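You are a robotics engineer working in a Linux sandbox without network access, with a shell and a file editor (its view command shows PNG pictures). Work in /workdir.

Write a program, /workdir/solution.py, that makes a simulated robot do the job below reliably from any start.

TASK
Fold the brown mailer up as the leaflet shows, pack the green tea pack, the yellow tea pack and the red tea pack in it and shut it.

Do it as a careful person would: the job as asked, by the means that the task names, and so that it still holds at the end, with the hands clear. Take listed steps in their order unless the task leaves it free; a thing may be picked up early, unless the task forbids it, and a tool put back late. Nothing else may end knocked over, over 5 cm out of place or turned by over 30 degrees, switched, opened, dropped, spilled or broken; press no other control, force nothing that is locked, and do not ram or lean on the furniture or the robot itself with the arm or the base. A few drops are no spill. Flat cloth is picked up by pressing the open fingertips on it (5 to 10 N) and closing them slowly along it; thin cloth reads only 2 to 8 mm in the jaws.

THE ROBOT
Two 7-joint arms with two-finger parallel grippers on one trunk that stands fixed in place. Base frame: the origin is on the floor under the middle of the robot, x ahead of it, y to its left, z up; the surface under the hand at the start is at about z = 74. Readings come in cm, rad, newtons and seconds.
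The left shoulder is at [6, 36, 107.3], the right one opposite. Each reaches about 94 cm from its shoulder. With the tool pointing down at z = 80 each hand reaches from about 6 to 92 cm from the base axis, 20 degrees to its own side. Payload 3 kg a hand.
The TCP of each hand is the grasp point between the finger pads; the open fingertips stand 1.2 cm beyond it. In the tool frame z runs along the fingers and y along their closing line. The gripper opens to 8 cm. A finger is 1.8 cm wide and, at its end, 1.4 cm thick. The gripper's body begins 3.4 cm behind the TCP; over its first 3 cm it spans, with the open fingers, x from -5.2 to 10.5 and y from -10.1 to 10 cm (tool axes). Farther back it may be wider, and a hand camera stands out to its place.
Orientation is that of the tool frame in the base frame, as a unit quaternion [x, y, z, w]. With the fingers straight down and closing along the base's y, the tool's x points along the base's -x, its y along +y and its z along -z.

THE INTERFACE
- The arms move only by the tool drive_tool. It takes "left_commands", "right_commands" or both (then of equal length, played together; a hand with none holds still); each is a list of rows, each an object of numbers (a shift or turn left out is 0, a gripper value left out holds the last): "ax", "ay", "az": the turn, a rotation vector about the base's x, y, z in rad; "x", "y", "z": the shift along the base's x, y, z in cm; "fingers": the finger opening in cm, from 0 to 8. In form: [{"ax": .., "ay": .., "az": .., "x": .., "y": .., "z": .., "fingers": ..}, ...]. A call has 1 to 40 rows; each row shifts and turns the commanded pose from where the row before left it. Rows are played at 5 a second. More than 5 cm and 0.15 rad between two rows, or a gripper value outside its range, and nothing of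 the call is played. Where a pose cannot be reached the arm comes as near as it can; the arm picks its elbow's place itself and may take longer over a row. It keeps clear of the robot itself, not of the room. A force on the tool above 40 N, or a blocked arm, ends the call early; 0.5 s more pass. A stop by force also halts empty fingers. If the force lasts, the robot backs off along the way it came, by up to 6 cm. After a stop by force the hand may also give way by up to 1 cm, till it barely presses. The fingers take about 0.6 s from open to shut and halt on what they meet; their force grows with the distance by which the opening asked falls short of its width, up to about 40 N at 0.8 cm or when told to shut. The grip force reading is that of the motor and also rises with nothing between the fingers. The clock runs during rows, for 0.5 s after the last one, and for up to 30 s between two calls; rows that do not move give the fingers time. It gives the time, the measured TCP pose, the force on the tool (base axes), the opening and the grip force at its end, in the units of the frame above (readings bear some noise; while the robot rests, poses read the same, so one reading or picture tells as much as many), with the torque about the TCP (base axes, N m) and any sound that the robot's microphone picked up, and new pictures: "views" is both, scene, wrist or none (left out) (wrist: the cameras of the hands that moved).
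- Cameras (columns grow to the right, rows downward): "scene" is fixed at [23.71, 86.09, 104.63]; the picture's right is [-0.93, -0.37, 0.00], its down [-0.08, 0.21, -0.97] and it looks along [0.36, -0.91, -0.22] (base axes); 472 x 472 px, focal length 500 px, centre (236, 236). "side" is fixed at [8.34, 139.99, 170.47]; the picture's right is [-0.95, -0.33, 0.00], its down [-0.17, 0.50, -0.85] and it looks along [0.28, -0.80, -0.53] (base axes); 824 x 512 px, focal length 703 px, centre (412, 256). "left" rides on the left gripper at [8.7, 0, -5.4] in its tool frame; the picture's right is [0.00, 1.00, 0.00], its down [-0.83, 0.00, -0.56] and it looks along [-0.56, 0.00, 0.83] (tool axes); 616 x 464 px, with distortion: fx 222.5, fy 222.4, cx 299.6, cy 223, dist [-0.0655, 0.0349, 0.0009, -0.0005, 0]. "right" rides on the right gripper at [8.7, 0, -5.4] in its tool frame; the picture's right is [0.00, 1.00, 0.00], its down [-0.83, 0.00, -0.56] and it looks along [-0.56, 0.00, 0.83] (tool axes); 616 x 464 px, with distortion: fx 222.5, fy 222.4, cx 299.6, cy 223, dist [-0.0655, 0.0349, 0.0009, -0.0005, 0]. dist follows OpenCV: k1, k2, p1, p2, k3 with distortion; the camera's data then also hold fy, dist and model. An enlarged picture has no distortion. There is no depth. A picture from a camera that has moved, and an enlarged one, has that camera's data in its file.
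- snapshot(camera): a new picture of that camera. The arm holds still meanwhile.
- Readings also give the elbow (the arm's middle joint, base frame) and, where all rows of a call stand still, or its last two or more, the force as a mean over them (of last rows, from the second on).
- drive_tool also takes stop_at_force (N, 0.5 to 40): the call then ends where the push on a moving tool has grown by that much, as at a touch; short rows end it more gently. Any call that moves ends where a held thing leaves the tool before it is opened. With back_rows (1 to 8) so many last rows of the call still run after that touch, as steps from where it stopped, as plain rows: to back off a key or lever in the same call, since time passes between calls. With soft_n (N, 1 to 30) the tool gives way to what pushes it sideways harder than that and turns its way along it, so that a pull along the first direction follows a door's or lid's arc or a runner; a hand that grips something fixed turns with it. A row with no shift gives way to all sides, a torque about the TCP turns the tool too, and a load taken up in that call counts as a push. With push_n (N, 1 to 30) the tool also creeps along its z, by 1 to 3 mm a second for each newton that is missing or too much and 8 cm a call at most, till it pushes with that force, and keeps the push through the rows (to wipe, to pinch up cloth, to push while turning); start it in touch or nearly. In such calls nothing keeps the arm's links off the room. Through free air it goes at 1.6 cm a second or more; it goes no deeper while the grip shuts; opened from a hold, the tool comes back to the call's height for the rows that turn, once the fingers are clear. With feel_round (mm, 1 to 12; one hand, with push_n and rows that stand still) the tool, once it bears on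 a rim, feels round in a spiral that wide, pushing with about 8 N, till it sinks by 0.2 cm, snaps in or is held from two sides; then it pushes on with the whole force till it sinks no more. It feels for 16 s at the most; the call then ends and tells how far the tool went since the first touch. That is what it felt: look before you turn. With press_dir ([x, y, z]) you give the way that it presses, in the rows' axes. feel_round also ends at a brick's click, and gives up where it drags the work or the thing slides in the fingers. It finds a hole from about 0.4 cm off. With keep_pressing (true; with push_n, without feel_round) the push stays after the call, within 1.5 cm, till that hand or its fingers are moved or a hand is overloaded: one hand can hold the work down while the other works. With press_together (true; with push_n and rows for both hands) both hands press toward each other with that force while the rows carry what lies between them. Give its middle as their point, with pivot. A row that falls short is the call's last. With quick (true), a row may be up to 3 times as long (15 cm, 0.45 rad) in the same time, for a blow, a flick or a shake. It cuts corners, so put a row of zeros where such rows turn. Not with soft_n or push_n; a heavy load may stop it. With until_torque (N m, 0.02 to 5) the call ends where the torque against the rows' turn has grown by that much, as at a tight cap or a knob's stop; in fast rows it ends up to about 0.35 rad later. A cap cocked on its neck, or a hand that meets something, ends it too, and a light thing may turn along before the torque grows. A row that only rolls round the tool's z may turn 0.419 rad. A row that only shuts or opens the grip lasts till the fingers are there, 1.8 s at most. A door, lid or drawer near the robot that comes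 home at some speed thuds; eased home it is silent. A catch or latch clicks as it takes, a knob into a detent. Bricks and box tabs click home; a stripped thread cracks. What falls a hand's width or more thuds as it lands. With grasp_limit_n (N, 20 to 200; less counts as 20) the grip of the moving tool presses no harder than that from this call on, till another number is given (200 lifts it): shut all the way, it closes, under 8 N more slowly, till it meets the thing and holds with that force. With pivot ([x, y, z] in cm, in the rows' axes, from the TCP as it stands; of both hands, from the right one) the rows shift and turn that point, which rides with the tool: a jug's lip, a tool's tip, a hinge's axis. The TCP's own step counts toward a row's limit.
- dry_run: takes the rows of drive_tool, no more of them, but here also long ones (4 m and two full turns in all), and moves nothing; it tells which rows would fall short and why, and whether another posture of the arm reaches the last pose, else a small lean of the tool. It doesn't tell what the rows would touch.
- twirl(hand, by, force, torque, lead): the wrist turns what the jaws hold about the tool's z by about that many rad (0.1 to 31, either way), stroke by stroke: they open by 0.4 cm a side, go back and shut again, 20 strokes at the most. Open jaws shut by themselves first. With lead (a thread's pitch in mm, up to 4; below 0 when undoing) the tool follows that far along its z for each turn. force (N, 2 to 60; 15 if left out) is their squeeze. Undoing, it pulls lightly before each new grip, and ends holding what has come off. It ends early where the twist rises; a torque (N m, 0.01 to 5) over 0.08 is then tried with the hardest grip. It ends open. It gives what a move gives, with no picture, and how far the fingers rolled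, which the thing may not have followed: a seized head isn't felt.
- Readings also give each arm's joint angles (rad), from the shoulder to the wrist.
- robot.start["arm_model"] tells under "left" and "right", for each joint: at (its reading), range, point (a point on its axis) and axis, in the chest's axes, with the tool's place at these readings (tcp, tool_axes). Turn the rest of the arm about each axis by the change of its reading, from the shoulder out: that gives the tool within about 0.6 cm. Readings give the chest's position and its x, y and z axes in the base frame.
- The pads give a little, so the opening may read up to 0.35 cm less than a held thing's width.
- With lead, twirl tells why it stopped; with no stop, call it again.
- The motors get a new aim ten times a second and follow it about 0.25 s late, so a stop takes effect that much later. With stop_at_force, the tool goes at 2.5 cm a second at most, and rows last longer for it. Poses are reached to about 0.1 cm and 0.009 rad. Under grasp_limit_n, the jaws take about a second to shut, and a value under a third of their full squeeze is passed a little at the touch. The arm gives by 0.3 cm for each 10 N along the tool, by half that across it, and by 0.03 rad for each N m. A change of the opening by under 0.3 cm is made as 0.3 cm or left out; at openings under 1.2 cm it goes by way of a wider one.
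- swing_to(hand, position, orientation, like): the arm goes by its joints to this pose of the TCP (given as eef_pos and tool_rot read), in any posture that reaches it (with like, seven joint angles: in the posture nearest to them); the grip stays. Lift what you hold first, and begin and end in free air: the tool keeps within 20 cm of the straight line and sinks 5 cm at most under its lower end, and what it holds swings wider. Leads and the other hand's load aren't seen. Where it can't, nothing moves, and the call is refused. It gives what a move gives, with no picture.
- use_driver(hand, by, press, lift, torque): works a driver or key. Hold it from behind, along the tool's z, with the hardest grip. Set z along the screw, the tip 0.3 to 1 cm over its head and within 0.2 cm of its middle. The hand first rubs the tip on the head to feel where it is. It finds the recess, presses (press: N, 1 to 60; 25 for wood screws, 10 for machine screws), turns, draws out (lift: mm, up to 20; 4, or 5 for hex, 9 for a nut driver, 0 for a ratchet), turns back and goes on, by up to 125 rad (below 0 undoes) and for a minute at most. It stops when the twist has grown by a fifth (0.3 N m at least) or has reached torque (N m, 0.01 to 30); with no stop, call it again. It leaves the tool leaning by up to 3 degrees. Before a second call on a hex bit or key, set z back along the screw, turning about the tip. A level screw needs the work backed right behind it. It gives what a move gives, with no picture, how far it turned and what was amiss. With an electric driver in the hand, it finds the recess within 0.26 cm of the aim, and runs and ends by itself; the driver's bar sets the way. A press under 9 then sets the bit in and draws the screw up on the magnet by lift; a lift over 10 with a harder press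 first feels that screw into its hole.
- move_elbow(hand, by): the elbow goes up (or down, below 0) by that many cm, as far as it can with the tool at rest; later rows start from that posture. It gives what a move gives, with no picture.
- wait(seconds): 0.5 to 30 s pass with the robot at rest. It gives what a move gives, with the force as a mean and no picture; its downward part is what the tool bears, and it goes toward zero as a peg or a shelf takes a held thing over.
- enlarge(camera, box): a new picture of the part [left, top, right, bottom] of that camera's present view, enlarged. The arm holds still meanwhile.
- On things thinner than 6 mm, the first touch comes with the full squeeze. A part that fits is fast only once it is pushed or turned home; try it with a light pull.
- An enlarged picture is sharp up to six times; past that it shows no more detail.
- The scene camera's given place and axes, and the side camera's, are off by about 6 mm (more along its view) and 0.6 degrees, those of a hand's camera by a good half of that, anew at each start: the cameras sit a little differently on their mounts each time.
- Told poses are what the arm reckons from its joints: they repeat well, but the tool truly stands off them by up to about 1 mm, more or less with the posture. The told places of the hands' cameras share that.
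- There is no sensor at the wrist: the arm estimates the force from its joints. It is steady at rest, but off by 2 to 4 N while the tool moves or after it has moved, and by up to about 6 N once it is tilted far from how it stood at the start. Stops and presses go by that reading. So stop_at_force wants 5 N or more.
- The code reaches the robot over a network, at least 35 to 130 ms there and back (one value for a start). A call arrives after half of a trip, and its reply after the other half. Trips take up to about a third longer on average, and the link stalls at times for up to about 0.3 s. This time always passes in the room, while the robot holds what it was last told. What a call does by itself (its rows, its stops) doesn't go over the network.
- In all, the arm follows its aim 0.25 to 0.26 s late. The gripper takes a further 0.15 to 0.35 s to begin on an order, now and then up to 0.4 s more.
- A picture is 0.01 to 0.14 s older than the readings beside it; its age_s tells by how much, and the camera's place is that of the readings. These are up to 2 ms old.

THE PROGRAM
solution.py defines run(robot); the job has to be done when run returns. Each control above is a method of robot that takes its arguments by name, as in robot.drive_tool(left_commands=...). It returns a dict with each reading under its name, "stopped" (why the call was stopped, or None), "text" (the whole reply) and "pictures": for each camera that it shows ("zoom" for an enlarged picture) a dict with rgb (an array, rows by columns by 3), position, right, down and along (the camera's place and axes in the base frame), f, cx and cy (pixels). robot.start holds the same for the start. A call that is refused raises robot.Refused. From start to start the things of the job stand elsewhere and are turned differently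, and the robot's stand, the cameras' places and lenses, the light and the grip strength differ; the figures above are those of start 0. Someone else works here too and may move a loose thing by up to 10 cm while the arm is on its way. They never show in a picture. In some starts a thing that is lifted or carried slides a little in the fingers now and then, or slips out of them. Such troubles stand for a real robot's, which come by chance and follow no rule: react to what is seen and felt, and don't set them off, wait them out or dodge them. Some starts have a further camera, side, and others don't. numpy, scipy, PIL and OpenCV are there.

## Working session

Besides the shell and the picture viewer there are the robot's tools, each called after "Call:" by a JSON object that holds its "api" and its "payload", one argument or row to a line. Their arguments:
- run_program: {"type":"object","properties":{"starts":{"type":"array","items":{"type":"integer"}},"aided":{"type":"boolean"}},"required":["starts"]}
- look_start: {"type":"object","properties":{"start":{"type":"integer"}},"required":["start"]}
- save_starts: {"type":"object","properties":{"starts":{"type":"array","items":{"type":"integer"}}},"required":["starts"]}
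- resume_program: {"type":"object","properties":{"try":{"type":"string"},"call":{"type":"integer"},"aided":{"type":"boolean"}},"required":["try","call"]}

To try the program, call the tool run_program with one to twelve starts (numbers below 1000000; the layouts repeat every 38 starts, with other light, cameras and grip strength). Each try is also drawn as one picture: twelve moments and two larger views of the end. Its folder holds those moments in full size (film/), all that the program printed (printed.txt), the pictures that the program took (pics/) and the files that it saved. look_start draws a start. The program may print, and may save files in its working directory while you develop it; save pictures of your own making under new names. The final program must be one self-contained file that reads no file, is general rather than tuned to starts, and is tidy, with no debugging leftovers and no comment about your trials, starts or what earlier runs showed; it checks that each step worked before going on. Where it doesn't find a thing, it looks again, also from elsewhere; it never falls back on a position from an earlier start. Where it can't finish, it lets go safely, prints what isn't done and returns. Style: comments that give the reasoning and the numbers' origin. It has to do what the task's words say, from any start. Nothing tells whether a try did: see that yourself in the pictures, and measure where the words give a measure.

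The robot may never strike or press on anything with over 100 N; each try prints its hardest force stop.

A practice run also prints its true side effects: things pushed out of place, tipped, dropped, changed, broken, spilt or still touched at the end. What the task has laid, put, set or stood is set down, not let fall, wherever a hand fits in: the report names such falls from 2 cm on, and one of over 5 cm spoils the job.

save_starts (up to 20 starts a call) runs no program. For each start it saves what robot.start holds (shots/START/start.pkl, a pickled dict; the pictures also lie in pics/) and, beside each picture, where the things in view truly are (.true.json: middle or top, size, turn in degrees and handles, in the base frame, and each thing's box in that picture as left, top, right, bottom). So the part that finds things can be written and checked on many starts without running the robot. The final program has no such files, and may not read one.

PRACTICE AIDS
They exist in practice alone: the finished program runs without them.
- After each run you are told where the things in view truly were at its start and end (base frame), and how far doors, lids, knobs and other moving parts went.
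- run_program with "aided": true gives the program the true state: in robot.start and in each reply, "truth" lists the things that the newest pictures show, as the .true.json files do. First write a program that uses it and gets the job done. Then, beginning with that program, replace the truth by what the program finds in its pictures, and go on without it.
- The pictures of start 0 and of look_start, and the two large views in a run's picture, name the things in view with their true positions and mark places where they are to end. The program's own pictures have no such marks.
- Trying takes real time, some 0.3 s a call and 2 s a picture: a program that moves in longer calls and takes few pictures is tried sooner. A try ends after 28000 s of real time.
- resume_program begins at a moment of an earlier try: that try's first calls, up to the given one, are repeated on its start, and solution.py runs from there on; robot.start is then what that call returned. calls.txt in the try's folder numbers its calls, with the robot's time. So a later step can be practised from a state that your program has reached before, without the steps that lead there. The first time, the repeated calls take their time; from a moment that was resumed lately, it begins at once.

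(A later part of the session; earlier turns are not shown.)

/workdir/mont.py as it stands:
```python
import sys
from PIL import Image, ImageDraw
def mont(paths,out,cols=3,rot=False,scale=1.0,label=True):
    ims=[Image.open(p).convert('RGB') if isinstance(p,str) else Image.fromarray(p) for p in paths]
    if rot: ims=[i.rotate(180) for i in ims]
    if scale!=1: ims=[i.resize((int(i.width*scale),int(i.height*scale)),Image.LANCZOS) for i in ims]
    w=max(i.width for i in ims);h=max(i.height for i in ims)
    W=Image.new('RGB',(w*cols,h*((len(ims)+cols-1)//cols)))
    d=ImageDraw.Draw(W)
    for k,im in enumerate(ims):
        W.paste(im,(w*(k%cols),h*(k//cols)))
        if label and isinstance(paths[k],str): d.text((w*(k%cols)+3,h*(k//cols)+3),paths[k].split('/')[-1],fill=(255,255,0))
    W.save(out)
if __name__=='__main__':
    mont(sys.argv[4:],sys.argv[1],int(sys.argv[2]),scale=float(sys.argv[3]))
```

```bash
cd /workdir && sed -n 1010,1500p solution.py
```

```text
def ear_grip(F, ear, lean=0, wall=0, back=0, opening=None, camera=-1):
    """Jaws on a standing ear whose wall is at this angle; the wrist leans toward the wall's free edge."""
    sx, sy = ear
    return wall_frame(F, sy, wall).at((sx * EAR_X, sy * (WALL_Y + 2.6), HALF + 4.1),
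                                      tool(camera * EY, lean, sy * EY), (0, 0, 0.3 + back), opening)


def take_ear(job, hand, F, ear, lean=0, wall=0, camera=-1):
    job.go({hand: ear_grip(F, ear, lean, wall, camera=camera)}, step=1.5)
    job.pinch(hand, 'ear')


def leave_ear(job, hand, F, ear, lean=0, wall=0, camera=-1):
    job.grip(hand, 4)
    job.go({hand: ear_grip(F, ear, lean, wall, back=4, camera=camera)}, step=1.5)


def slide_blank(job, ears):
    """Pull the blank by a standing ear to the turning place, turn it and bring it to the work place.

    If no wrist can go all the way, it goes as far as one can.
    """
    F, G = job.F, work_frame(job)
    rest = wrap(G.yaw - F.yaw)
    plans = []
    for by in [rest] + [rest - np.sign(rest) * 360] * int(abs(rest) > 120):
        stops = [(*F(BLANK_MIDDLE)[:2], F.yaw / 3), (*G(BLANK_MIDDLE)[:2], (F.yaw + by) / 3)]
        if abs(by) > 20:
            stops[1:1] = [(*turning_place(job)[:2], stop[2]) for stop in stops]
        frames = [F] + [Frame(vec(x, y, TABLE) - turn(EZ, 3 * a).apply(BLANK_MIDDLE), turn(EZ, 3 * a))
                        for x, y, a in path(*stops, size=1.5)]
        for ear, hand, camera in product(ears, HANDS, (-1, 1)):
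            way = [ear_grip(frame, ear, camera=camera) for frame in frames]
            n = next(n for n in range(len(way), -1, -2) if n < 2 or room_for(job, hand, way[:n]) > 0)
            if n > 1:
                left = abs(wrap(frames[n - 1].yaw - G.yaw)) + 3 * np.linalg.norm(frames[n - 1].p - G.p)
                plans.append((min(room_for(job, hand, way[:n]), 6) - left - abs(by) / 100 - 8 * job.tried[ear, hand],
                              ear, hand, camera, way[:n], frames[n - 1]))
    if not plans:
        raise Trouble('no hand can slide the blank')
    _, ear, hand, camera, way, end = max(plans, key=lambda plan: plan[0])
    job.tried[ear, hand] += 1
    idle = home(other(hand))[0]
    job.go({other(hand): (idle + 22 * np.sign(idle[1]) * EY, None)}, step=4.8)     # the way may cross the middle
    job.approach({hand: ear_grip(F, ear, back=3.5, opening=5, camera=camera)})
    take_ear(job, hand, F, ear, camera=camera)
    job.go({hand: way}, rest=2)
    job.F = end
    job.tried.clear()
    leave_ear(job, hand, end, ear, camera=camera)


def lay_out(job):
    """The next step toward the blank lying at the work place with these ears standing; False if none is left."""
    standing = [ear for ear in EARS if job.measure(('ear', *ear), range(0, 125, 5)) > 65]
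    job.angles.update({('ear', *ear): 90 for ear in standing})
    job.locate(job.views)
    for colour in PACKS:
        job.search(partial(job.find_pack, colour), job.views)
    G = work_frame(job)
    placed = np.linalg.norm(job.F.p - G.p) < 2 and abs(wrap(job.F.yaw - G.yaw)) < 3
    blocking = [c for c in PACKS if in_the_way(job, job.packs[c][0].p)]
    if blocking:
        set_aside(job, max(blocking, key=lambda c: abs(job.packs[c][0].p[1])))
    elif standing and not placed:
        slide_blank(job, standing)
    elif len(standing) < len(EARS):
        fold_ear(job, [ear for ear in EARS if ear not in standing])
    else:
        return False
    return True


# ---------------------------------------------------------------- walls

def wall_grip(F, angle, up=2.0, opening=None):
    """The left hand's jaws on the left end of the front wall, their pads this far up from its crease."""
    return wall_frame(F, -1, angle).at((-8.85, -WALL_Y - up, HALF), turn(EX, 90) * tool(-EX), (0, 0, 0.3), opening)


def raise_walls(job):
    """Stand the front and the back wall up, and leave both in the left hand's keeping.

    Neither can be overbent far enough to stand alone. The right hand raises each by its ear; the
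    left one pinches the front wall so deep that the end of its body lies on the back wall's ear.
    """
    F, front, back = job.F, (1, -1), (1, 1)
    # Both wrists will lean toward the robot. With the elbows up they would pass through the
    # straight position, where two joints have to spin against each other.
    job.settle('left', ELBOW_OUT)
    job.settle('right', ELBOW_IN)
    rest = job.angles.get(('wall', -1), 0)
    job.approach({'right': ear_grip(F, front, 22, rest, back=3.5, opening=5)})
    take_ear(job, 'right', F, front, 22, rest)
    job.angles['wall', -1] = 65
    job.go({'right': [ear_grip(F, front, 22, a) for a in steps(rest, 66, 5)]})
    job.hover({'left': wall_grip(F, 65, 9, 2)})
    job.go({'left': wall_grip(F, 65, 9)})
    job.go({'left': wall_grip(F, 65)}, step=1)
    job.pinch('left', 'front wall')
    leave_ear(job, 'right', F, front, 22, 66)
    job.lift(['right'], 14)
    job.go({'left': [wall_grip(F, a) for a in steps(65, 83, 4)]})
    job.angles['wall', -1] = 83

    # The wrist cannot follow the back wall all the way in one grip. Held at 58 degrees it rests at 30.
    rest = job.angles.get(('wall', 1), 0)
    ready = ear_grip(F, back, 38 if rest < 25 else 68, rest, back=3.5, opening=5)
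    job.hover({'right': ready})
    job.go({'right': ready})
    job.angles['wall', 1] = 90
    if rest < 25:
        take_ear(job, 'right', F, back, 38, rest)
        job.go({'right': [ear_grip(F, back, 38, a) for a in steps(rest, 58, 5)]})
        job.wait(4)
        rest = 30
        job.go({'right': [ear_grip(F, back, 38, a) for a in steps(58, rest, 5)]})
        job.grip('right', 2.5)
    take_ear(job, 'right', F, back, 68, rest)
    job.go({'right': [ear_grip(F, back, 68, a) for a in steps(rest, 92, 4)]})

    job.go({'left': wall_grip(F, 94)}, swing=0.05, rest=2)
    job.angles['wall', -1] = 92
    leave_ear(job, 'right', F, back, 68, 92)


def roll_side(job, side):
    """Take a side's strip up by its end and roll it over the ears, till the jaws are astride it."""
    hand, F = hand_at(side), job.F
    flap = Flap(F, (side * SIDE_X, -0.5), side, SIDE_LENGTH, opening=6)
    job.hover({hand: flap.ready()})
    job.views = [job.view(hand)]
    if job.measure(('wall', 1), range(0, 95, 10)) < 75:
        raise Trouble('the back wall does not stand')
    for _ in range(5):
        job.go({hand: [raised(flap.ready(), 8), flap.ready()]})
        flap.raise_edge(job, hand, 5.5, 3.6)
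        # The strip bends at all three creases at once; the wrist leans out to keep its body off the end.
        job.go({hand: [flap.under(a, np.interp(a, (20, 45), (11.5, 10.7)), np.interp(a, (20, 40, 70, 90), (-2, 22, 22, 12)))
                       for a in steps(20, 88, 4)]}, step=1)
        view = job.view(hand)
        where_it_lay = F([(side * X, Y, 0) for X in range(17, 22) for Y in range(-5, 6)])
        if np.nanmean(view.sample(view.mask('brown'), view.project(where_it_lay), np.nan)) < 0.4:
            break
    else:
        raise Trouble(f'the strip on the {hand} does not come up')
    # The outer wall now lies against the ears, and the inner one turns about their top edge.
    job.go({hand: [flap.under(a, 4.4, np.interp(a, (90, 150), (12, 0)), (-0.5, 5.95))
                   for a in steps(90, 180, 8)]}, step=1)
    job.go({hand: [F.at((side * X, -0.5, z), tool(-EY)) for X, z in ((9.23, 4.5), (9.49, 3.2), (9.49, 2.6))]}, step=0.5)


def lock_side(job, side):
    """Squeeze the rolled side together and press it down, till its two tabs click into the floor's slots."""
    hand = hand_at(side)

    def press(z, outward=0, opening=None):
        """The gripper's body meets the top strip at 1.65 and presses 26 N harder for each cm more,
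        which bends the arm backward."""
        point = (side * (9.45 + outward), -0.5 - 0.17 * max(0, 1.65 - z), z)
        job.go({hand: job.F.at(point, tool(-EY), TIP, opening)}, step=0.12, rest=2, feel=True)

    job.clicks = 0
    press(2.1)
    for outward, depth in ((0.75, 0.6), (0.65, 0.35), (0.95, 0.35), (0.5, 0.15)) * 2:
        # The three plies are 1 cm thick; this squeeze drags the tabs over the floor to their slots.
        job.grip(hand, 0.7)
        if job.opening(hand) > 1.15:    # they stick, so take their weight off the floor
            press(2.6)
        press(0.9)
        # The outer finger's friction takes most of that push, so the inner one now holds the wall alone.
        job.grip(hand, 1.6)
        press(2.1)
        press(2.1, outward)
        press(depth, outward)
        if job.angles['wall', -1] > 90:     # the top strip may have landed on it
            job.go({'left': wall_grip(job.F, 89)}, swing=0.008, feel=True)
            job.angles['wall', -1] = 90
        press(2.1)
        job.resync(hand)
        if job.clicks > 1:
            break
    if not job.clicks:
        raise Trouble(f'the tabs on the {hand} have not clicked home')
    job.grip(hand, 6)
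    job.angles.update({(name, side): 90 for name in ('outer', 'top', 'inner')})


def change_hands(job):
    """The right side keeps both walls up; the right hand takes the box so that the left is free."""
    def hold(back=0, opening=None):
        return job.F.at((7.2, -WALL_Y, 3.9), tool(EX, 10), (0, 0, back), opening)

    job.hover({'right': hold(5, 3)})
    job.go({'right': hold(5)})
    job.go({'right': hold()}, step=1)
    job.pinch('right', 'front wall')
    if job.holds_card('left'):
        job.grip('left', 3)
    job.angles['wall', -1] = 90


def turn_ear_in(job):
    """Sweep the left front ear round with one finger of the open jaws, again to spring back from 156 degrees."""
    def behind(angle, off=0):
        along, outward = vec(-cosd(angle), sind(angle), 0), vec(-sind(angle), -cosd(angle), 0)
        off += HALF + abs(outward) @ (FINGER / 2, 0.9, 0)       # the fingertip is 1.8 cm wide
        finger = vec(-EAR_X, -WALL_Y, 2.5) + 3.8 * along + off * outward
        return job.F.at(finger - (3 + FINGER / 2) * EX, tool(-EY), TIP, 6)

    job.hover({'left': behind(0, 1.5)})
    job.go({'left': [raised(behind(0, 1.5), 6), behind(0, 1.5)]}, step=2)
    job.go({'left': [behind(a) for a in steps(0, 156, 8)]})
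    job.wait(4)
    job.go({'left': [behind(a) for a in steps(156, 70, 10)]})
    job.angles['ear', -1, -1] = 90


def fold_next(job):
    """The next step toward the open box; False once it stands."""
    if ('inner', 1) in job.angles:
        job.look()
    else:
        walls = [wall for wall in (('wall', -1), ('wall', 1)) if wall in job.angles]
        job.look(walls)
        if all(job.angles[wall] < 10 for wall in walls) and lay_out(job):
            return True
        raise_walls(job)
        roll_side(job, 1)
        lock_side(job, 1)
    change_hands(job)
    if ('ear', -1, -1) not in job.angles:
        turn_ear_in(job)
    roll_side(job, -1)
    lock_side(job, -1)
    job.grip('right', 3)
    return False


def pack_next(job):
    """Put the next pack in; False if all are in."""
    job.face()
    job.locate(job.views, ['lid'])
    inside = [c for c in PACKS if is_inside(job, c)]
    waiting = [c for c in PACKS if c not in inside]
    if waiting:
        X = make_room(job, inside)
        job.park()
        job.search(partial(job.find_pack, waiting[0]), [job.view(h) for h in HANDS])
        put_in(job, waiting[0], X)
    return bool(waiting)


# ---------------------------------------------------------------- lid

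def lid_frame(F, lid):
    """The upright lid tipped forward by this angle."""
    return F.about(LID_HINGE, EX, lid)


def tuck_frame(F, lid, tuck):
    return lid_frame(F, lid).about(LID_HINGE + LID_LENGTH * EZ, EX, tuck)


def on_lid(lid, r):
    """The point of the lid's outer face r short of the ridge between lid and tuck."""
    return lid_frame(ORIGIN, lid)(LID_HINGE + (0, HALF, LID_LENGTH - r))


def on_tuck(lid, tuck, r, off=HALF):
    """The point of the tuck's outer face r beyond that ridge."""
    return tuck_frame(ORIGIN, lid, tuck)(LID_HINGE + (0, off, LID_LENGTH + r))


def tuck_grip(F, side, lid=0, tuck=0, back=0, opening=None):
    """Jaws on the tuck's end, toward this side of the box and the camera toward the other."""
    return tuck_frame(F, lid, tuck).at(LID_HINGE + (4 * side, 0, LID_LENGTH + 3.9), tool(-side * EX), (0, 0, back), opening)


def take_tuck(job, side):
    hand = hand_at(-side)
    job.approach({hand: tuck_grip(job.F, side, back=4, opening=6)})
    job.go({hand: tuck_grip(job.F, side)}, step=1.5)
    job.pinch(hand, 'tuck')
    return hand


def fold_wing(job, side):
    """Sweep a wing round with a level hand and squeeze it against the lid: from 158 degrees it
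    springs back to 92 and so passes between the wall and the packs. The other hand holds the lid meanwhile."""
    hand, F, gap = hand_at(side), job.F, 3.4

    def pad(x, y, opening=None):
        """The tip of the front finger's pad x outward and y back from the wing's crease."""
        return F.at(LID_HINGE + (side * (WING_X + x), y + gap / 2, 6.3), tool(-side * EX, 85, side * EX), TIP, opening)

    def behind(angle, r):
        """The front finger's back against the wing at this angle."""
        return pad(r * cosd(angle) + HALF * sind(angle), FINGER - r * sind(angle) + HALF * cosd(angle))

    holder = take_tuck(job, side)
    job.go({holder: tuck_grip(F, side, back=-0.1)})     # a little weight on the box, or it slides
    job.fly({hand: pad(14, 3, gap)})
    job.go({hand: pad(3.9, 2.3)})
    job.go({hand: [behind(a, np.interp(a, (0, 40), (3.9, 4.3))) for a in steps(0, 90, 7)]}, step=1)
    job.go({hand: [pad(-1.4, -2.8), pad(-2.9, -2.15)]}, step=0.6)
    job.grip(hand, 1.6)
    job.wait(4)
    job.grip(hand, gap)
    job.go({hand: [pad(-1.4, -2.8), pad(1.5, -2.95)]}, step=0.6)
    job.go({hand: pad(14, -1)})
    job.fly({hand: home(hand)})
    job.grip(holder, 6)
    job.angles['wing', side] = 92


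def start_tuck(job):
    """Bend the tuck as far as a pinching wrist can: from 50 degrees it springs back to 25."""
    hand = take_tuck(job, -1)
    pressed = Frame(job.F.p - 0.35 * EZ, job.F.R)       # about 12 N down keep the light box from sliding
    job.go({hand: [tuck_grip(pressed, -1, 0, a) for a in steps(0, 50, 5)]})
    job.wait(3)
    job.go({hand: [tuck_grip(pressed, -1, 0, a) for a in steps(50, 28, 5)]})
    job.grip(hand, 5)
    job.go({hand: tuck_grip(job.F, -1, 0, 28, back=5)})
    job.angles['tuck'] = 25


def crease_tuck(job):
    """Press the tuck on to 98 degrees under the gripper's body; it rests at 55.

    A push from straight above runs down the upright lid and so cannot shift the box.
    """
    def roof(lid, tuck, lean, up=0):
        """The body on the tuck, the shut fingers half a centimetre in front of its end."""
        card = [on_tuck(lid, tuck, r, off) for r in np.linspace(0, TUCK_LENGTH, 27) for off in (HALF, -HALF)]
        leaning = turn(EX, lean)
        _, y, z = leaning.inv().apply(card + [on_lid(lid, 0)]).T
        tips = z.max() - PALM + up
        # The fingers' backs thicken toward the body.
        front = (y - np.interp(z - tips, (0, 1.5, 4.25), (FINGER, 1.43, 2.48))).min() - 0.5 - 0.4 * up
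        return job.F.at(leaning.apply((0, front, tips)), leaning * tool(-EX), TIP, 0)

    job.approach({'left': roof(2, 25, 0, 2.5)})
    job.go({'left': roof(2, 25, 0, 0.3)}, step=0.6)
    job.go({'left': [roof(*x) for x in path((2, 25, 0), (4, 60, 0), (4, 98, 12))]}, step=0.8)
    job.wait(3)
    job.go({'left': [roof(*x) for x in path((4, 98, 12), (3, 50, 0), size=8)]})
    job.angles['tuck'] = 55


def shut_lid(job):
    """Take the ridge between open jaws and carry the tuck inside the front wall.

    The tuck's end clears that wall only from 102 degrees on, and its spring against the wall is what
    keeps the lid shut, so it is bent to 113 and no more. The front fingertip bends it while the lid
    is still steep and the push goes downward; then the rear one takes over the lid.
    """
    F, gap, rear = job.F, 6.35, 6.6

    def jaws(point, lean, y, opening=None):
        """The point between the fingertips y behind their middle, on this point of the mailer."""
        leaning = turn(EX, lean)
        return F.at(point - y * leaning.apply(EY), leaning * tool(EX), TIP, opening)

    def astride(lid, front):
        """The tuck's angle and the hand's lean with both fingertips touching."""
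        tuck = brentq(lambda t: np.linalg.norm(on_lid(lid, rear) - on_tuck(lid, t, front)) - gap, 60, 150)
        _, y, z = on_lid(lid, rear) - on_tuck(lid, tuck, front)
        return tuck, np.degrees(np.arctan2(z, y))

    lid, tuck = job.angles['lid'], job.angles['tuck']
    bent, lean = astride(30, 3.7)
    job.approach({'right': jaws(on_tuck(lid, tuck, 3.7, 2.5), lean, -gap / 2, gap)})
    job.go({'right': jaws(on_tuck(lid, tuck, 3.7), lean, -gap / 2)}, step=0.5)
    job.go({'right': [jaws(on_tuck(*x, 3.7), lean, -gap / 2)
                     for x in path((lid, tuck), (max(lid, 10), 85), (30, bent))]}, step=0.8)
    # Letting the front fingertip creep up the tuck keeps the rear one loaded, and the box pressed down.
    # Under that load the lid lags by 7 degrees, and by more if the box has slid. The tuck's end passes
    # the wall's top at 63, so it is kept bent till the front fingertip is nearly down there too.
    job.go({'right': [jaws(on_lid(a, rear), astride(a, front)[1], gap / 2)
                     for a, front in path((30, 3.7), (45, 3.2), (60, 2.8), (73, 2.4), (82, 1.3), size=2)]}, step=0.8)
    lean = astride(82, 1.3)[1]
    job.go({'right': jaws(on_lid(82, rear), lean, 4, 8)}, step=0.25, rest=3)
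    job.go({'right': [jaws(on_lid(a, rear), lean * (90 - a) / 8, 4) for a in steps(82, 93, 2)]})
    job.wait(5)
    job.lift(['right'], 14)
    job.angles.update(lid=90, tuck=90)


def press_lid(job):
    """Push a lid home that stands ajar with its tuck inside."""
    way = [job.F.at(on_lid(a, 2.5), tool(-EY), TIP, 0) for a in steps(job.angles['lid'] - 10, 92, 2)]
    job.approach({'right': way[0]})
    job.go({'right': way})
    job.wait(5)
    job.angles['lid'] = 90


def close_next(job):
    """The next step toward the shut mailer; False once it is shut."""
    job.face()
    # Only its tuck keeps a lid beyond 60 degrees. There it adds too little to the outline for a fit
    # of the edges, so the areas have to tell.
    if job.angles.get('tuck', 0) >= 42 and job.measure('lid', range(0, 96, 3)) > 60:
        job.angles['tuck'] = 90
        job.locate(job.views)
        if job.measure('lid', range(60, 96, 2)) > 82:
            return False
        press_lid(job)
        return True
    job.locate(job.views, ['lid'])
    flat = [side for side in (1, -1) if job.measure(('wing', side), range(0, 125, 4)) < 80]
    tuck = job.measure('tuck', range(0, 95, 3))
    if flat:
        fold_wing(job, flat[0])
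    elif tuck < 15:
        start_tuck(job)
    elif tuck < 42:
        crease_tuck(job)
    elif job.tried['lid'] < 5:      # each try at a blocked lid pushes the box a little further
        job.tried['lid'] += 1
        shut_lid(job)
    else:
        raise Trouble('the lid does not go shut')
    return True


# ---------------------------------------------------------------- the job

def put_back(job):
    """Take a pack that is still in the jaws back the way it came, and set it down."""
    if job.load and job.opening(job.load[0]) > 2:
        hand, trail = job.load
        job.go({hand: trail[max(nearest(trail, job.aim[hand][0]), 1):0:-1]})
        lower(job, hand, trail[0])
        release(job, hand)
    job.load = None


def withdraw(job):
    """Draw the hands back along their fingers. One that pinches the mailer goes last and opens wide,
    since the friction of a wall that springs against a finger would lift it."""
    for hand in sorted(HANDS, key=job.holds_card):
        if job.holds_card(hand):
            job.grip(hand, 8)
        p, R = job.aim[hand]
        if p[2] < TABLE + job.ceiling():
            job.go({hand: (p - 6 * R.apply(EZ), None)}, step=1.5)


def let_go(job):
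    """Free both hands without dropping or dragging anything, and take them home."""
    for step in (put_back, withdraw, Job.park):
        for _ in range(2):
            with suppress(Trouble):
                step(job)
                break


def persist(job, step):
    """Repeat a step till it says that nothing is left; after trouble it starts from a new look."""
    troubles = 0
    for _ in range(30):
        try:
            if not step(job):
                return
        except Trouble as trouble:
            troubles += 1
            if troubles > 6:
                raise
            print(f'Trying again, as {trouble}.')
            let_go(job)
    raise Trouble('it does not come out as it should')


STAGES = (('finding the blank', Job.survey), ('folding the box', fold_next),
          ('packing the tea', pack_next), ('shutting the lid', close_next))


def run(robot):
    job = Job(robot)
    for i, (_, step) in enumerate(STAGES):
        try:
            persist(job, step)
        except Exception as trouble:    # whatever it was, the hands have to come free
            let_go(job)
            print(f'Stopped, as {trouble}. Not done:', ', '.join(name for name, _ in STAGES[i:]))
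            return
    print('The mailer is folded, packed and shut.')
```

```bash
cd /workdir && sed -n 1,60p runs/152_start1047/calls.txt | cut -c1-200
```

```text
1 1.4 s drive_tool
2 3.5 s drive_tool
3 3.6 s snapshot
4 3.7 s snapshot
5 9.1 s drive_tool
6 9.2 s snapshot
7 9.3 s snapshot
8 11.5 s drive_tool
9 11.5 s snapshot
10 11.6 s snapshot
11 19.3 s drive_tool
12 22.6 s drive_tool
13 22.7 s snapshot
14 22.8 s snapshot
15 27.2 s drive_tool
16 28.4 s drive_tool
17 28.4 s snapshot
18 29.8 s drive_tool
19 31.8 s drive_tool
20 33.9 s drive_tool
21 34.0 s snapshot
22 35.5 s drive_tool
23 36.5 s drive_tool
24 38.8 s drive_tool
25 40.3 s drive_tool
26 41.7 s drive_tool
27 42.8 s drive_tool
28 44.6 s drive_tool
29 46.7 s drive_tool
30 48.0 s swing_to
31 48.0 s snapshot
32 48.1 s snapshot
33 49.2 s dry_run
34 51.4 s drive_tool
35 54.7 s drive_tool
36 54.8 s snapshot
37 54.9 s snapshot
38 56.3 s drive_tool
39 56.3 s snapshot
40 56.4 s snapshot
41 59.2 s drive_tool
42 62.1 s drive_tool
43 63.3 s drive_tool
44 65.7 s drive_tool
45 68.2 s drive_tool
46 70.5 s drive_tool
47 73.3 s drive_tool
48 75.8 s drive_tool
49 80.6 s drive_tool
50 85.2 s wait
51 88.1 s drive_tool
52 89.5 s drive_tool
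53 91.0 s drive_tool
54 93.2 s drive_tool
55 95.0 s swing_to
56 95.0 s snapshot
57 95.1 s snapshot
58 98.0 s drive_tool
59 100.2 s drive_tool
60 103.5 s drive_tool
```

```bash
cd /workdir && grep -v -E "drive_tool$|snapshot$|wait$|swing_to$|dry_run$" runs/152_start1047/calls.txt | head; wc -l runs/152_start1047/calls.txt; ls runs/152_start1047/pics/*.png | xargs -n1 basename | tr '\n' ' '; echo; sed -n 270,470p runs/152_start1047/calls.txt | awk '{printf "%s:%s:%s ", $1,$2,substr($4,1,2)}'
```

```text
484 runs/152_start1047/calls.txt
000_left.png 000_right.png 000_scene.png 000_side.png 003_left.png 004_right.png 007_left.png 008_right.png 010_left.png 011_right.png 015_left.png 016_right.png 020_right.png 025_right.png 037_left.png 038_right.png 043_left.png 044_right.png 046_left.png 047_right.png 069_left.png 070_right.png 075_left.png 077_left.png 090_left.png 091_right.png 096_left.png 097_right.png 099_left.png 100_right.png 120_left.png 121_right.png 126_right.png 127_left.png 129_right.png 130_left.png 149_left.png 150_right.png 156_right.png 158_right.png 192_right.png 203_right.png 243_left.png 254_left.png 273_left.png 274_right.png 276_left.png 277_right.png 280_left.png 284_left.png 287_right.png 299_left.png 300_right.png 304_right.png 308_left.png 309_right.png 312_right.png 316_right.png 319_left.png 327_left.png 328_right.png 333_right.png 336_left.png 337_right.png 340_right.png 344_right.png 347_left.png 358_left.png 359_right.png 363_right.png 371_left.png 372_right.png 375_right.png 383_left.png 384_right.png 389_right.png 396_left.png 397_right.png 400_right.png 405_right.png 408_left.png 419_left.png 420_right.png 423_left.png 424_right.png 429_left.png 431_left.png 451_left.png 452_right.png 456_right.png 458_right.png 478_left.png 479_right.png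 483_right.png 485_right.png 499_left.png 500_right.png 504_left.png 506_left.png 516_left.png 517_right.png 521_right.png 523_right.png 536_left.png 537_right.png 
270:534.4:dr 271:536.3:dr 272:538.3:dr 273:538.4:sn 274:539.5:dr 275:541.5:dr 276:541.6:sn 277:543.0:dr 278:544.6:dr 279:546.4:dr 280:547.7:dr 281:549.8:dr 282:551.1:sw 283:554.5:dr 284:554.5:sn 285:554.6:sn 286:558.0:dr 287:560.3:dr 288:563.7:dr 289:563.7:sn 290:565.3:dr 291:567.5:dr 292:567.5:sn 293:567.6:sn 294:570.0:dr 295:571.2:dr 296:571.3:sn 297:572.7:dr 298:575.9:dr 299:577.8:dr 300:577.9:sn 301:579.2:dr 302:581.3:dr 303:581.4:sn 304:584.4:dr 305:586.3:dr 306:589.2:dr 307:590.7:dr 308:592.1:dr 309:594.2:dr 310:595.8:dr 311:598.0:dr 312:601.3:dr 313:601.3:sn 314:601.4:sn 315:604.8:dr 316:607.2:dr 317:610.5:dr 318:610.6:sn 319:613.0:dr 320:615.8:dr 321:621.9:dr 322:624.3:dr 323:625.8:dr 324:628.0:dr 325:628.0:sn 326:628.1:sn 327:631.7:dr 328:632.9:dr 329:632.9:sn 330:634.3:dr 331:639.7:dr 332:641.2:dr 333:643.2:dr 334:644.9:dr 335:647.1:dr 336:650.4:dr 337:650.5:sn 338:650.6:sn 339:654.0:dr 340:656.3:dr 341:659.7:dr 342:659.7:sn 343:662.1:dr 344:664.9:dr 345:670.2:dr 346:672.6:dr 347:674.1:dr 348:676.3:dr 349:676.3:sn 350:676.4:sn 351:680.0:dr 352:681.4:dr 353:681.4:sn 354:682.8:dr 355:691.0:dr 356:693.0:dr 357:693.0:sn 358:695.2:dr 359:698.4:dr 360:698.4:sn 361:701.2:dr 362:703.2:dr 363:706.4:dr 364:708.0:dr 365:709.3:dr 366:711.5:dr 367:713.1:dr 368:715.2:dr 369:716.7:sw 370:720.1:dr 371:720.2:sn 372:720.2:sn 373:723.6:dr 374:727.2:dr 375:727.2:sn 376:727.3:sn 377:730.7:dr 378:734.5:dr 379:737.8:dr 380:737.9:sn 381:738.9:dr 382:738.9:sn 383:740.3:dr 384:742.5:dr 385:743.4:dr 386:749.2:dr 387:750.7:dr 388:754.3:dr 389:756.3:dr 390:758.2:dr 391:762.8:wa 392:764.7:dr 393:767.1:dr 394:768.8:dr 395:774.6:dr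 396:776.9:dr 397:778.1:dr 398:779.8:dr 399:783.2:dr 400:786.6:dr 401:786.6:sn 402:786.7:sn 403:790.1:dr 404:792.6:dr 405:796.0:dr 406:796.0:sn 407:797.0:dr 408:797.1:sn 409:798.5:dr 410:800.8:dr 411:801.8:dr 412:806.4:dr 413:807.9:dr 414:811.5:dr 415:813.4:dr 416:815.4:dr 417:819.9:wa 418:821.9:dr 419:824.2:dr 420:826.0:dr 421:830.5:dr 422:832.9:dr 423:834.1:dr 424:835.8:dr 425:838.0:dr 426:841.3:dr 427:841.4:sn 428:841.5:sn 429:844.8:dr 430:847.4:dr 431:850.8:dr 432:850.8:sn 433:851.8:dr 434:851.9:sn 435:853.3:dr 436:855.4:dr 437:858.4:dr 438:861.9:wa 439:863.9:dr 440:866.7:dr 441:867.8:dr 442:868.8:dr 443:870.5:dr 444:873.9:dr 445:875.3:sw 446:878.6:dr 447:878.7:sn 448:878.7:sn 449:882.1:dr 450:886.0:dr 451:889.3:dr 452:889.4:sn 453:890.6:dr 454:890.6:sn 455:892.2:dr 456:898.0:dr 457:901.6:wa 458:903.5:dr 459:904.9:dr 460:906.8:dr 461:910.1:dr 462:913.5:dr 463:913.5:sn 464:913.6:sn 465:917.0:dr 466:919.7:dr 467:923.1:dr 468:923.1:sn 469:924.3:dr 470:924.4:sn 
```

View /workdir/runs/152_start1047/film.png

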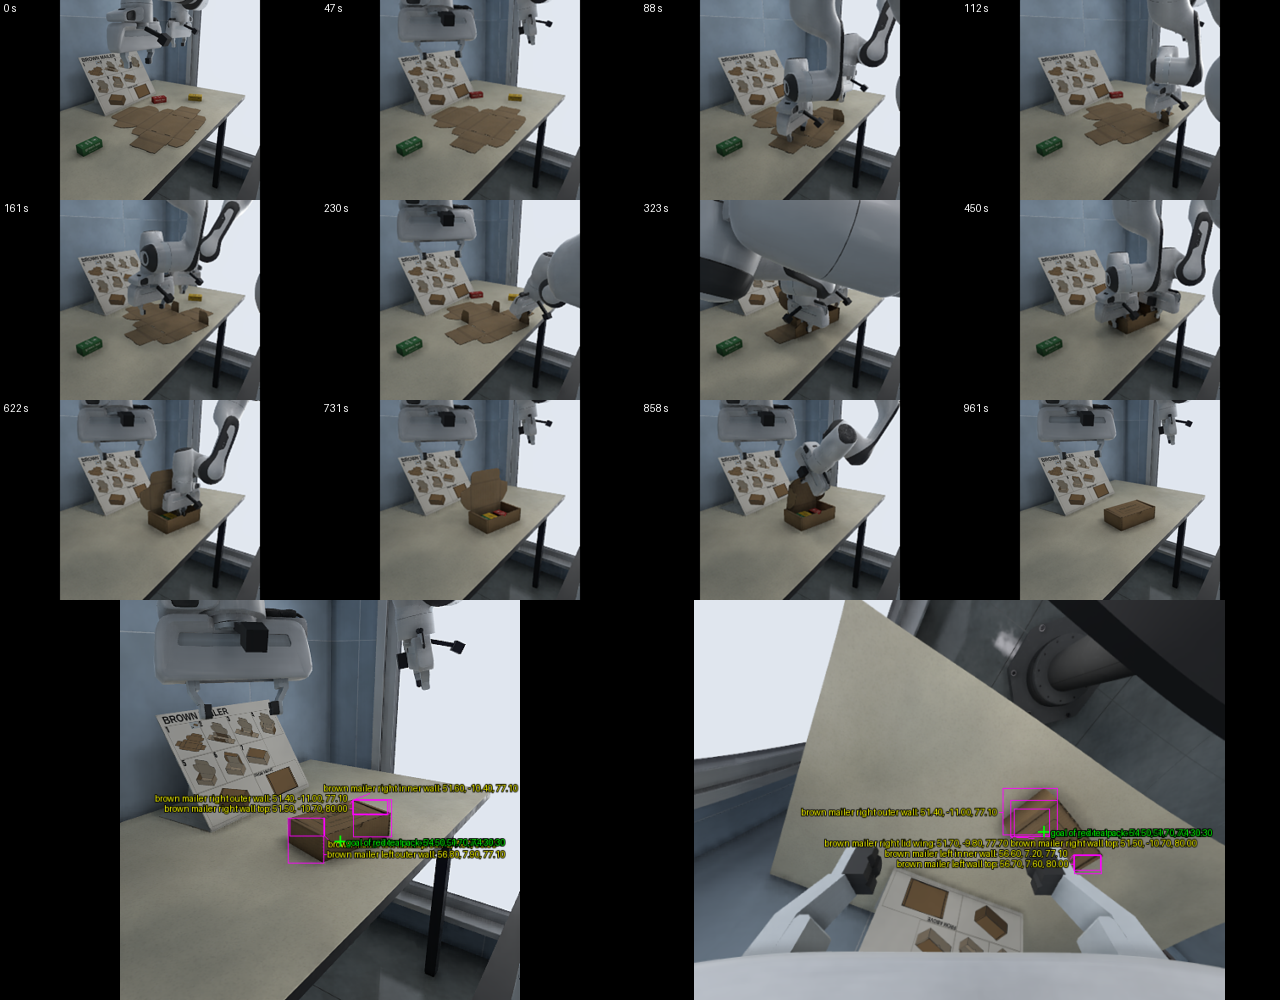

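```bash
cd /workdir && python - <<'E'
from PIL import Image, ImageDraw
d='runs/152_start1047/pics/'
names=['344_right','358_left','359_right','363_right','375_right','389_right']
W=Image.new('RGB',(3*616,2*464))
for i,n in enumerate(names):
    im=Image.open(d+n+'.png').convert('RGB'); ImageDraw.Draw(im).text((5,5),n,fill=(255,0,0))
    W.paste(im,((i%3)*616,(i//3)*464))
W.resize((1386,696)).save('m2.png')
E
```

```text
(no output)
```

View /workdir/m2.png

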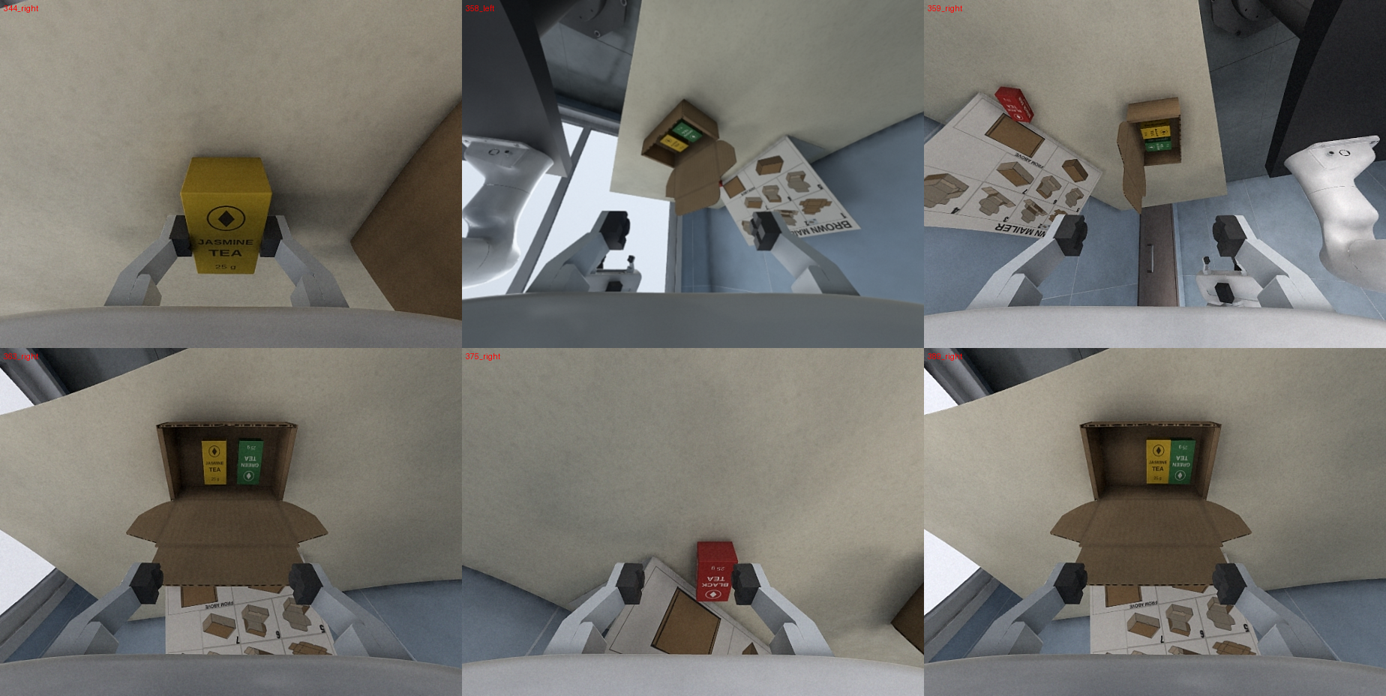

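```bash
cd /workdir && python - <<'E'
from PIL import Image, ImageDraw
d='runs/152_start1047/pics/'
names=['004_right','020_right','025_right','038_right','375_right','384_right','400_right','405_right','420_right']
W=Image.new('RGB',(3*616,3*464))
for i,n in enumerate(names):
    im=Image.open(d+n+'.png').convert('RGB'); ImageDraw.Draw(im).text((5,5),n,fill=(255,0,0))
    W.paste(im,((i%3)*616,(i//3)*464))
W.resize((1500,1130)).save('m2.png')
E
cat rv.py; cat sumry.py; ls; ls shots | wc -l
```

```text
"""offline views of a run: from rv import *; j=job_at('069_26',n); v=view_at('069_26',n,j)"""
import re,glob,json,pickle,sys
from PIL import Image
exec(''.join(open('/workdir/p%d.py'%i).read() for i in range(1,7)))
from mont import mont
np.set_printoptions(precision=2,suppress=True,legacy='1.25')
def rdir(run): return glob.glob('/workdir/runs/'+run.replace('_','_start'))[0]
_L={}
def calls(run):
    if run not in _L:
        out={}; last=None; pics=sorted((p for p in glob.glob(rdir(run)+'/pics/*.png') if '/000_' not in p),key=lambda p:int(p.split('/')[-1].split('_')[0])); k=0
        B=open(rdir(run)+'/log.txt').read().split('#### ')[1:]; ns=sum(b.split()[1]=='snapshot' for b in B); pics=pics[-ns:]
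        for b in B:
            n=int(b.split()[0])
            if 'eef_pos' in b: last={m[1]:eval(m[2]) for m in re.finditer(r'^((?:left|right)_[\w ]+): (.*)$',b,re.M)}
            out[n]=[last,None]
            if b.split()[1]=='snapshot': out[n][1]=pics[k]; k+=1
        _L[run]=out
    return _L[run]
class R0:
    Refused=KeyError
    def __init__(s): s.start=pickle.load(open('/workdir/shots/0/start.pkl','rb'))
def job_at(run,n):
    j=Job(R0()); S=[l for l in open(rdir(run)+'/states.txt') if int(l.split()[0])<=n][-1]
    _,F,j.angles,j.table,cams,j.packed=eval(S.split(' ',1)[1])[:6]; j.F=Frame.flat(*F)
    for c,(m,t) in zip(j.cameras.values(),cams): c.mount=vec(*m); c.table_tone=vec(*t)
    return j
def view_at(run,n,j):
    r,p=calls(run)[n]; h=p.split('_')[-1][:-4]; pic=json.load(open(p[:-3]+'json')); pic['rgb']=np.array(Image.open(p).convert('RGB'))
    v=View(pic,j.cameras[h],Frame(r[h+'_eef_pos'],Rot.from_quat(r[h+'_tool_rot'])),r[h+'_opening'])
    v.rgb=cv2.undistort(pic['rgb'],vec((v.f[0],0,v.c[0]),(0,v.f[1],v.c[1]),(0,0,1)),vec(*pic['dist'])); v.hand=h; return v
def draw(v,j,angles=None,zoom=2.5,size=(220,170),colours=('brown',),gain=1):
    c=v.project(j.F((0,3,6))); x0,y0=int(np.clip(c[0]-size[0]/2,0,616-size[0])),int(np.clip(c[1]-size[1]/2,0,464-size[1]))
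    crop=lambda a:cv2.resize(a[y0:y0+size[1],x0:x0+size[0]],None,fx=zoom,fy=zoom,interpolation=cv2.INTER_LINEAR)
    im=np.clip(crop(v.rgb).astype('f4')*gain,0,255).astype('u1')
    for k in colours: cv2.drawContours(im,cv2.findContours((crop(v.mask(k))>.5).astype('u1'),cv2.RETR_LIST,1)[0],-1,(255,255,255))
    for panel in mailer(angles or j.angles):
        px=v.hull(j.F,panel)[1]
        if len(px): cv2.polylines(im,[np.rint((px-(x0,y0)+.5)*zoom).astype('i4')],True,(0,255,255))
    return im
import sys,glob
for d in sorted(glob.glob('runs/%s_*'%sys.argv[1])): print(d[5:],open(d+'/printed.txt').read().replace('\n',' | ')[:300])
avg.npy
core.py
cs.py
ctl.py
dev.py
e.py
e_ch.py
e_drop.py
e_lid.py
e_lock.py
e_off.py
e_pk.py
e_scan.py
e_show.py
e_sq.py
e_sq2.py
e_st.py
e_tab.py
ends.py
f2.py
f3.py
faces.py
fake.py
fl.py
kin.py
lg.py
lib0.py
links.py
loc.py
log.txt
m1.png
m2.png
mk
model.py
mont.py
nv.py
old
p1.py
p2.py
p3.py
p4.py
p5.py
p6.py
pics
pm.py
runs
rv.py
scan.py
see.py
shots
solution.py
stages.py
stages_063.py
start0
summ.py
sumry.py
t.py
t2.py
t3.py
t_all.py
vis.py
98
```

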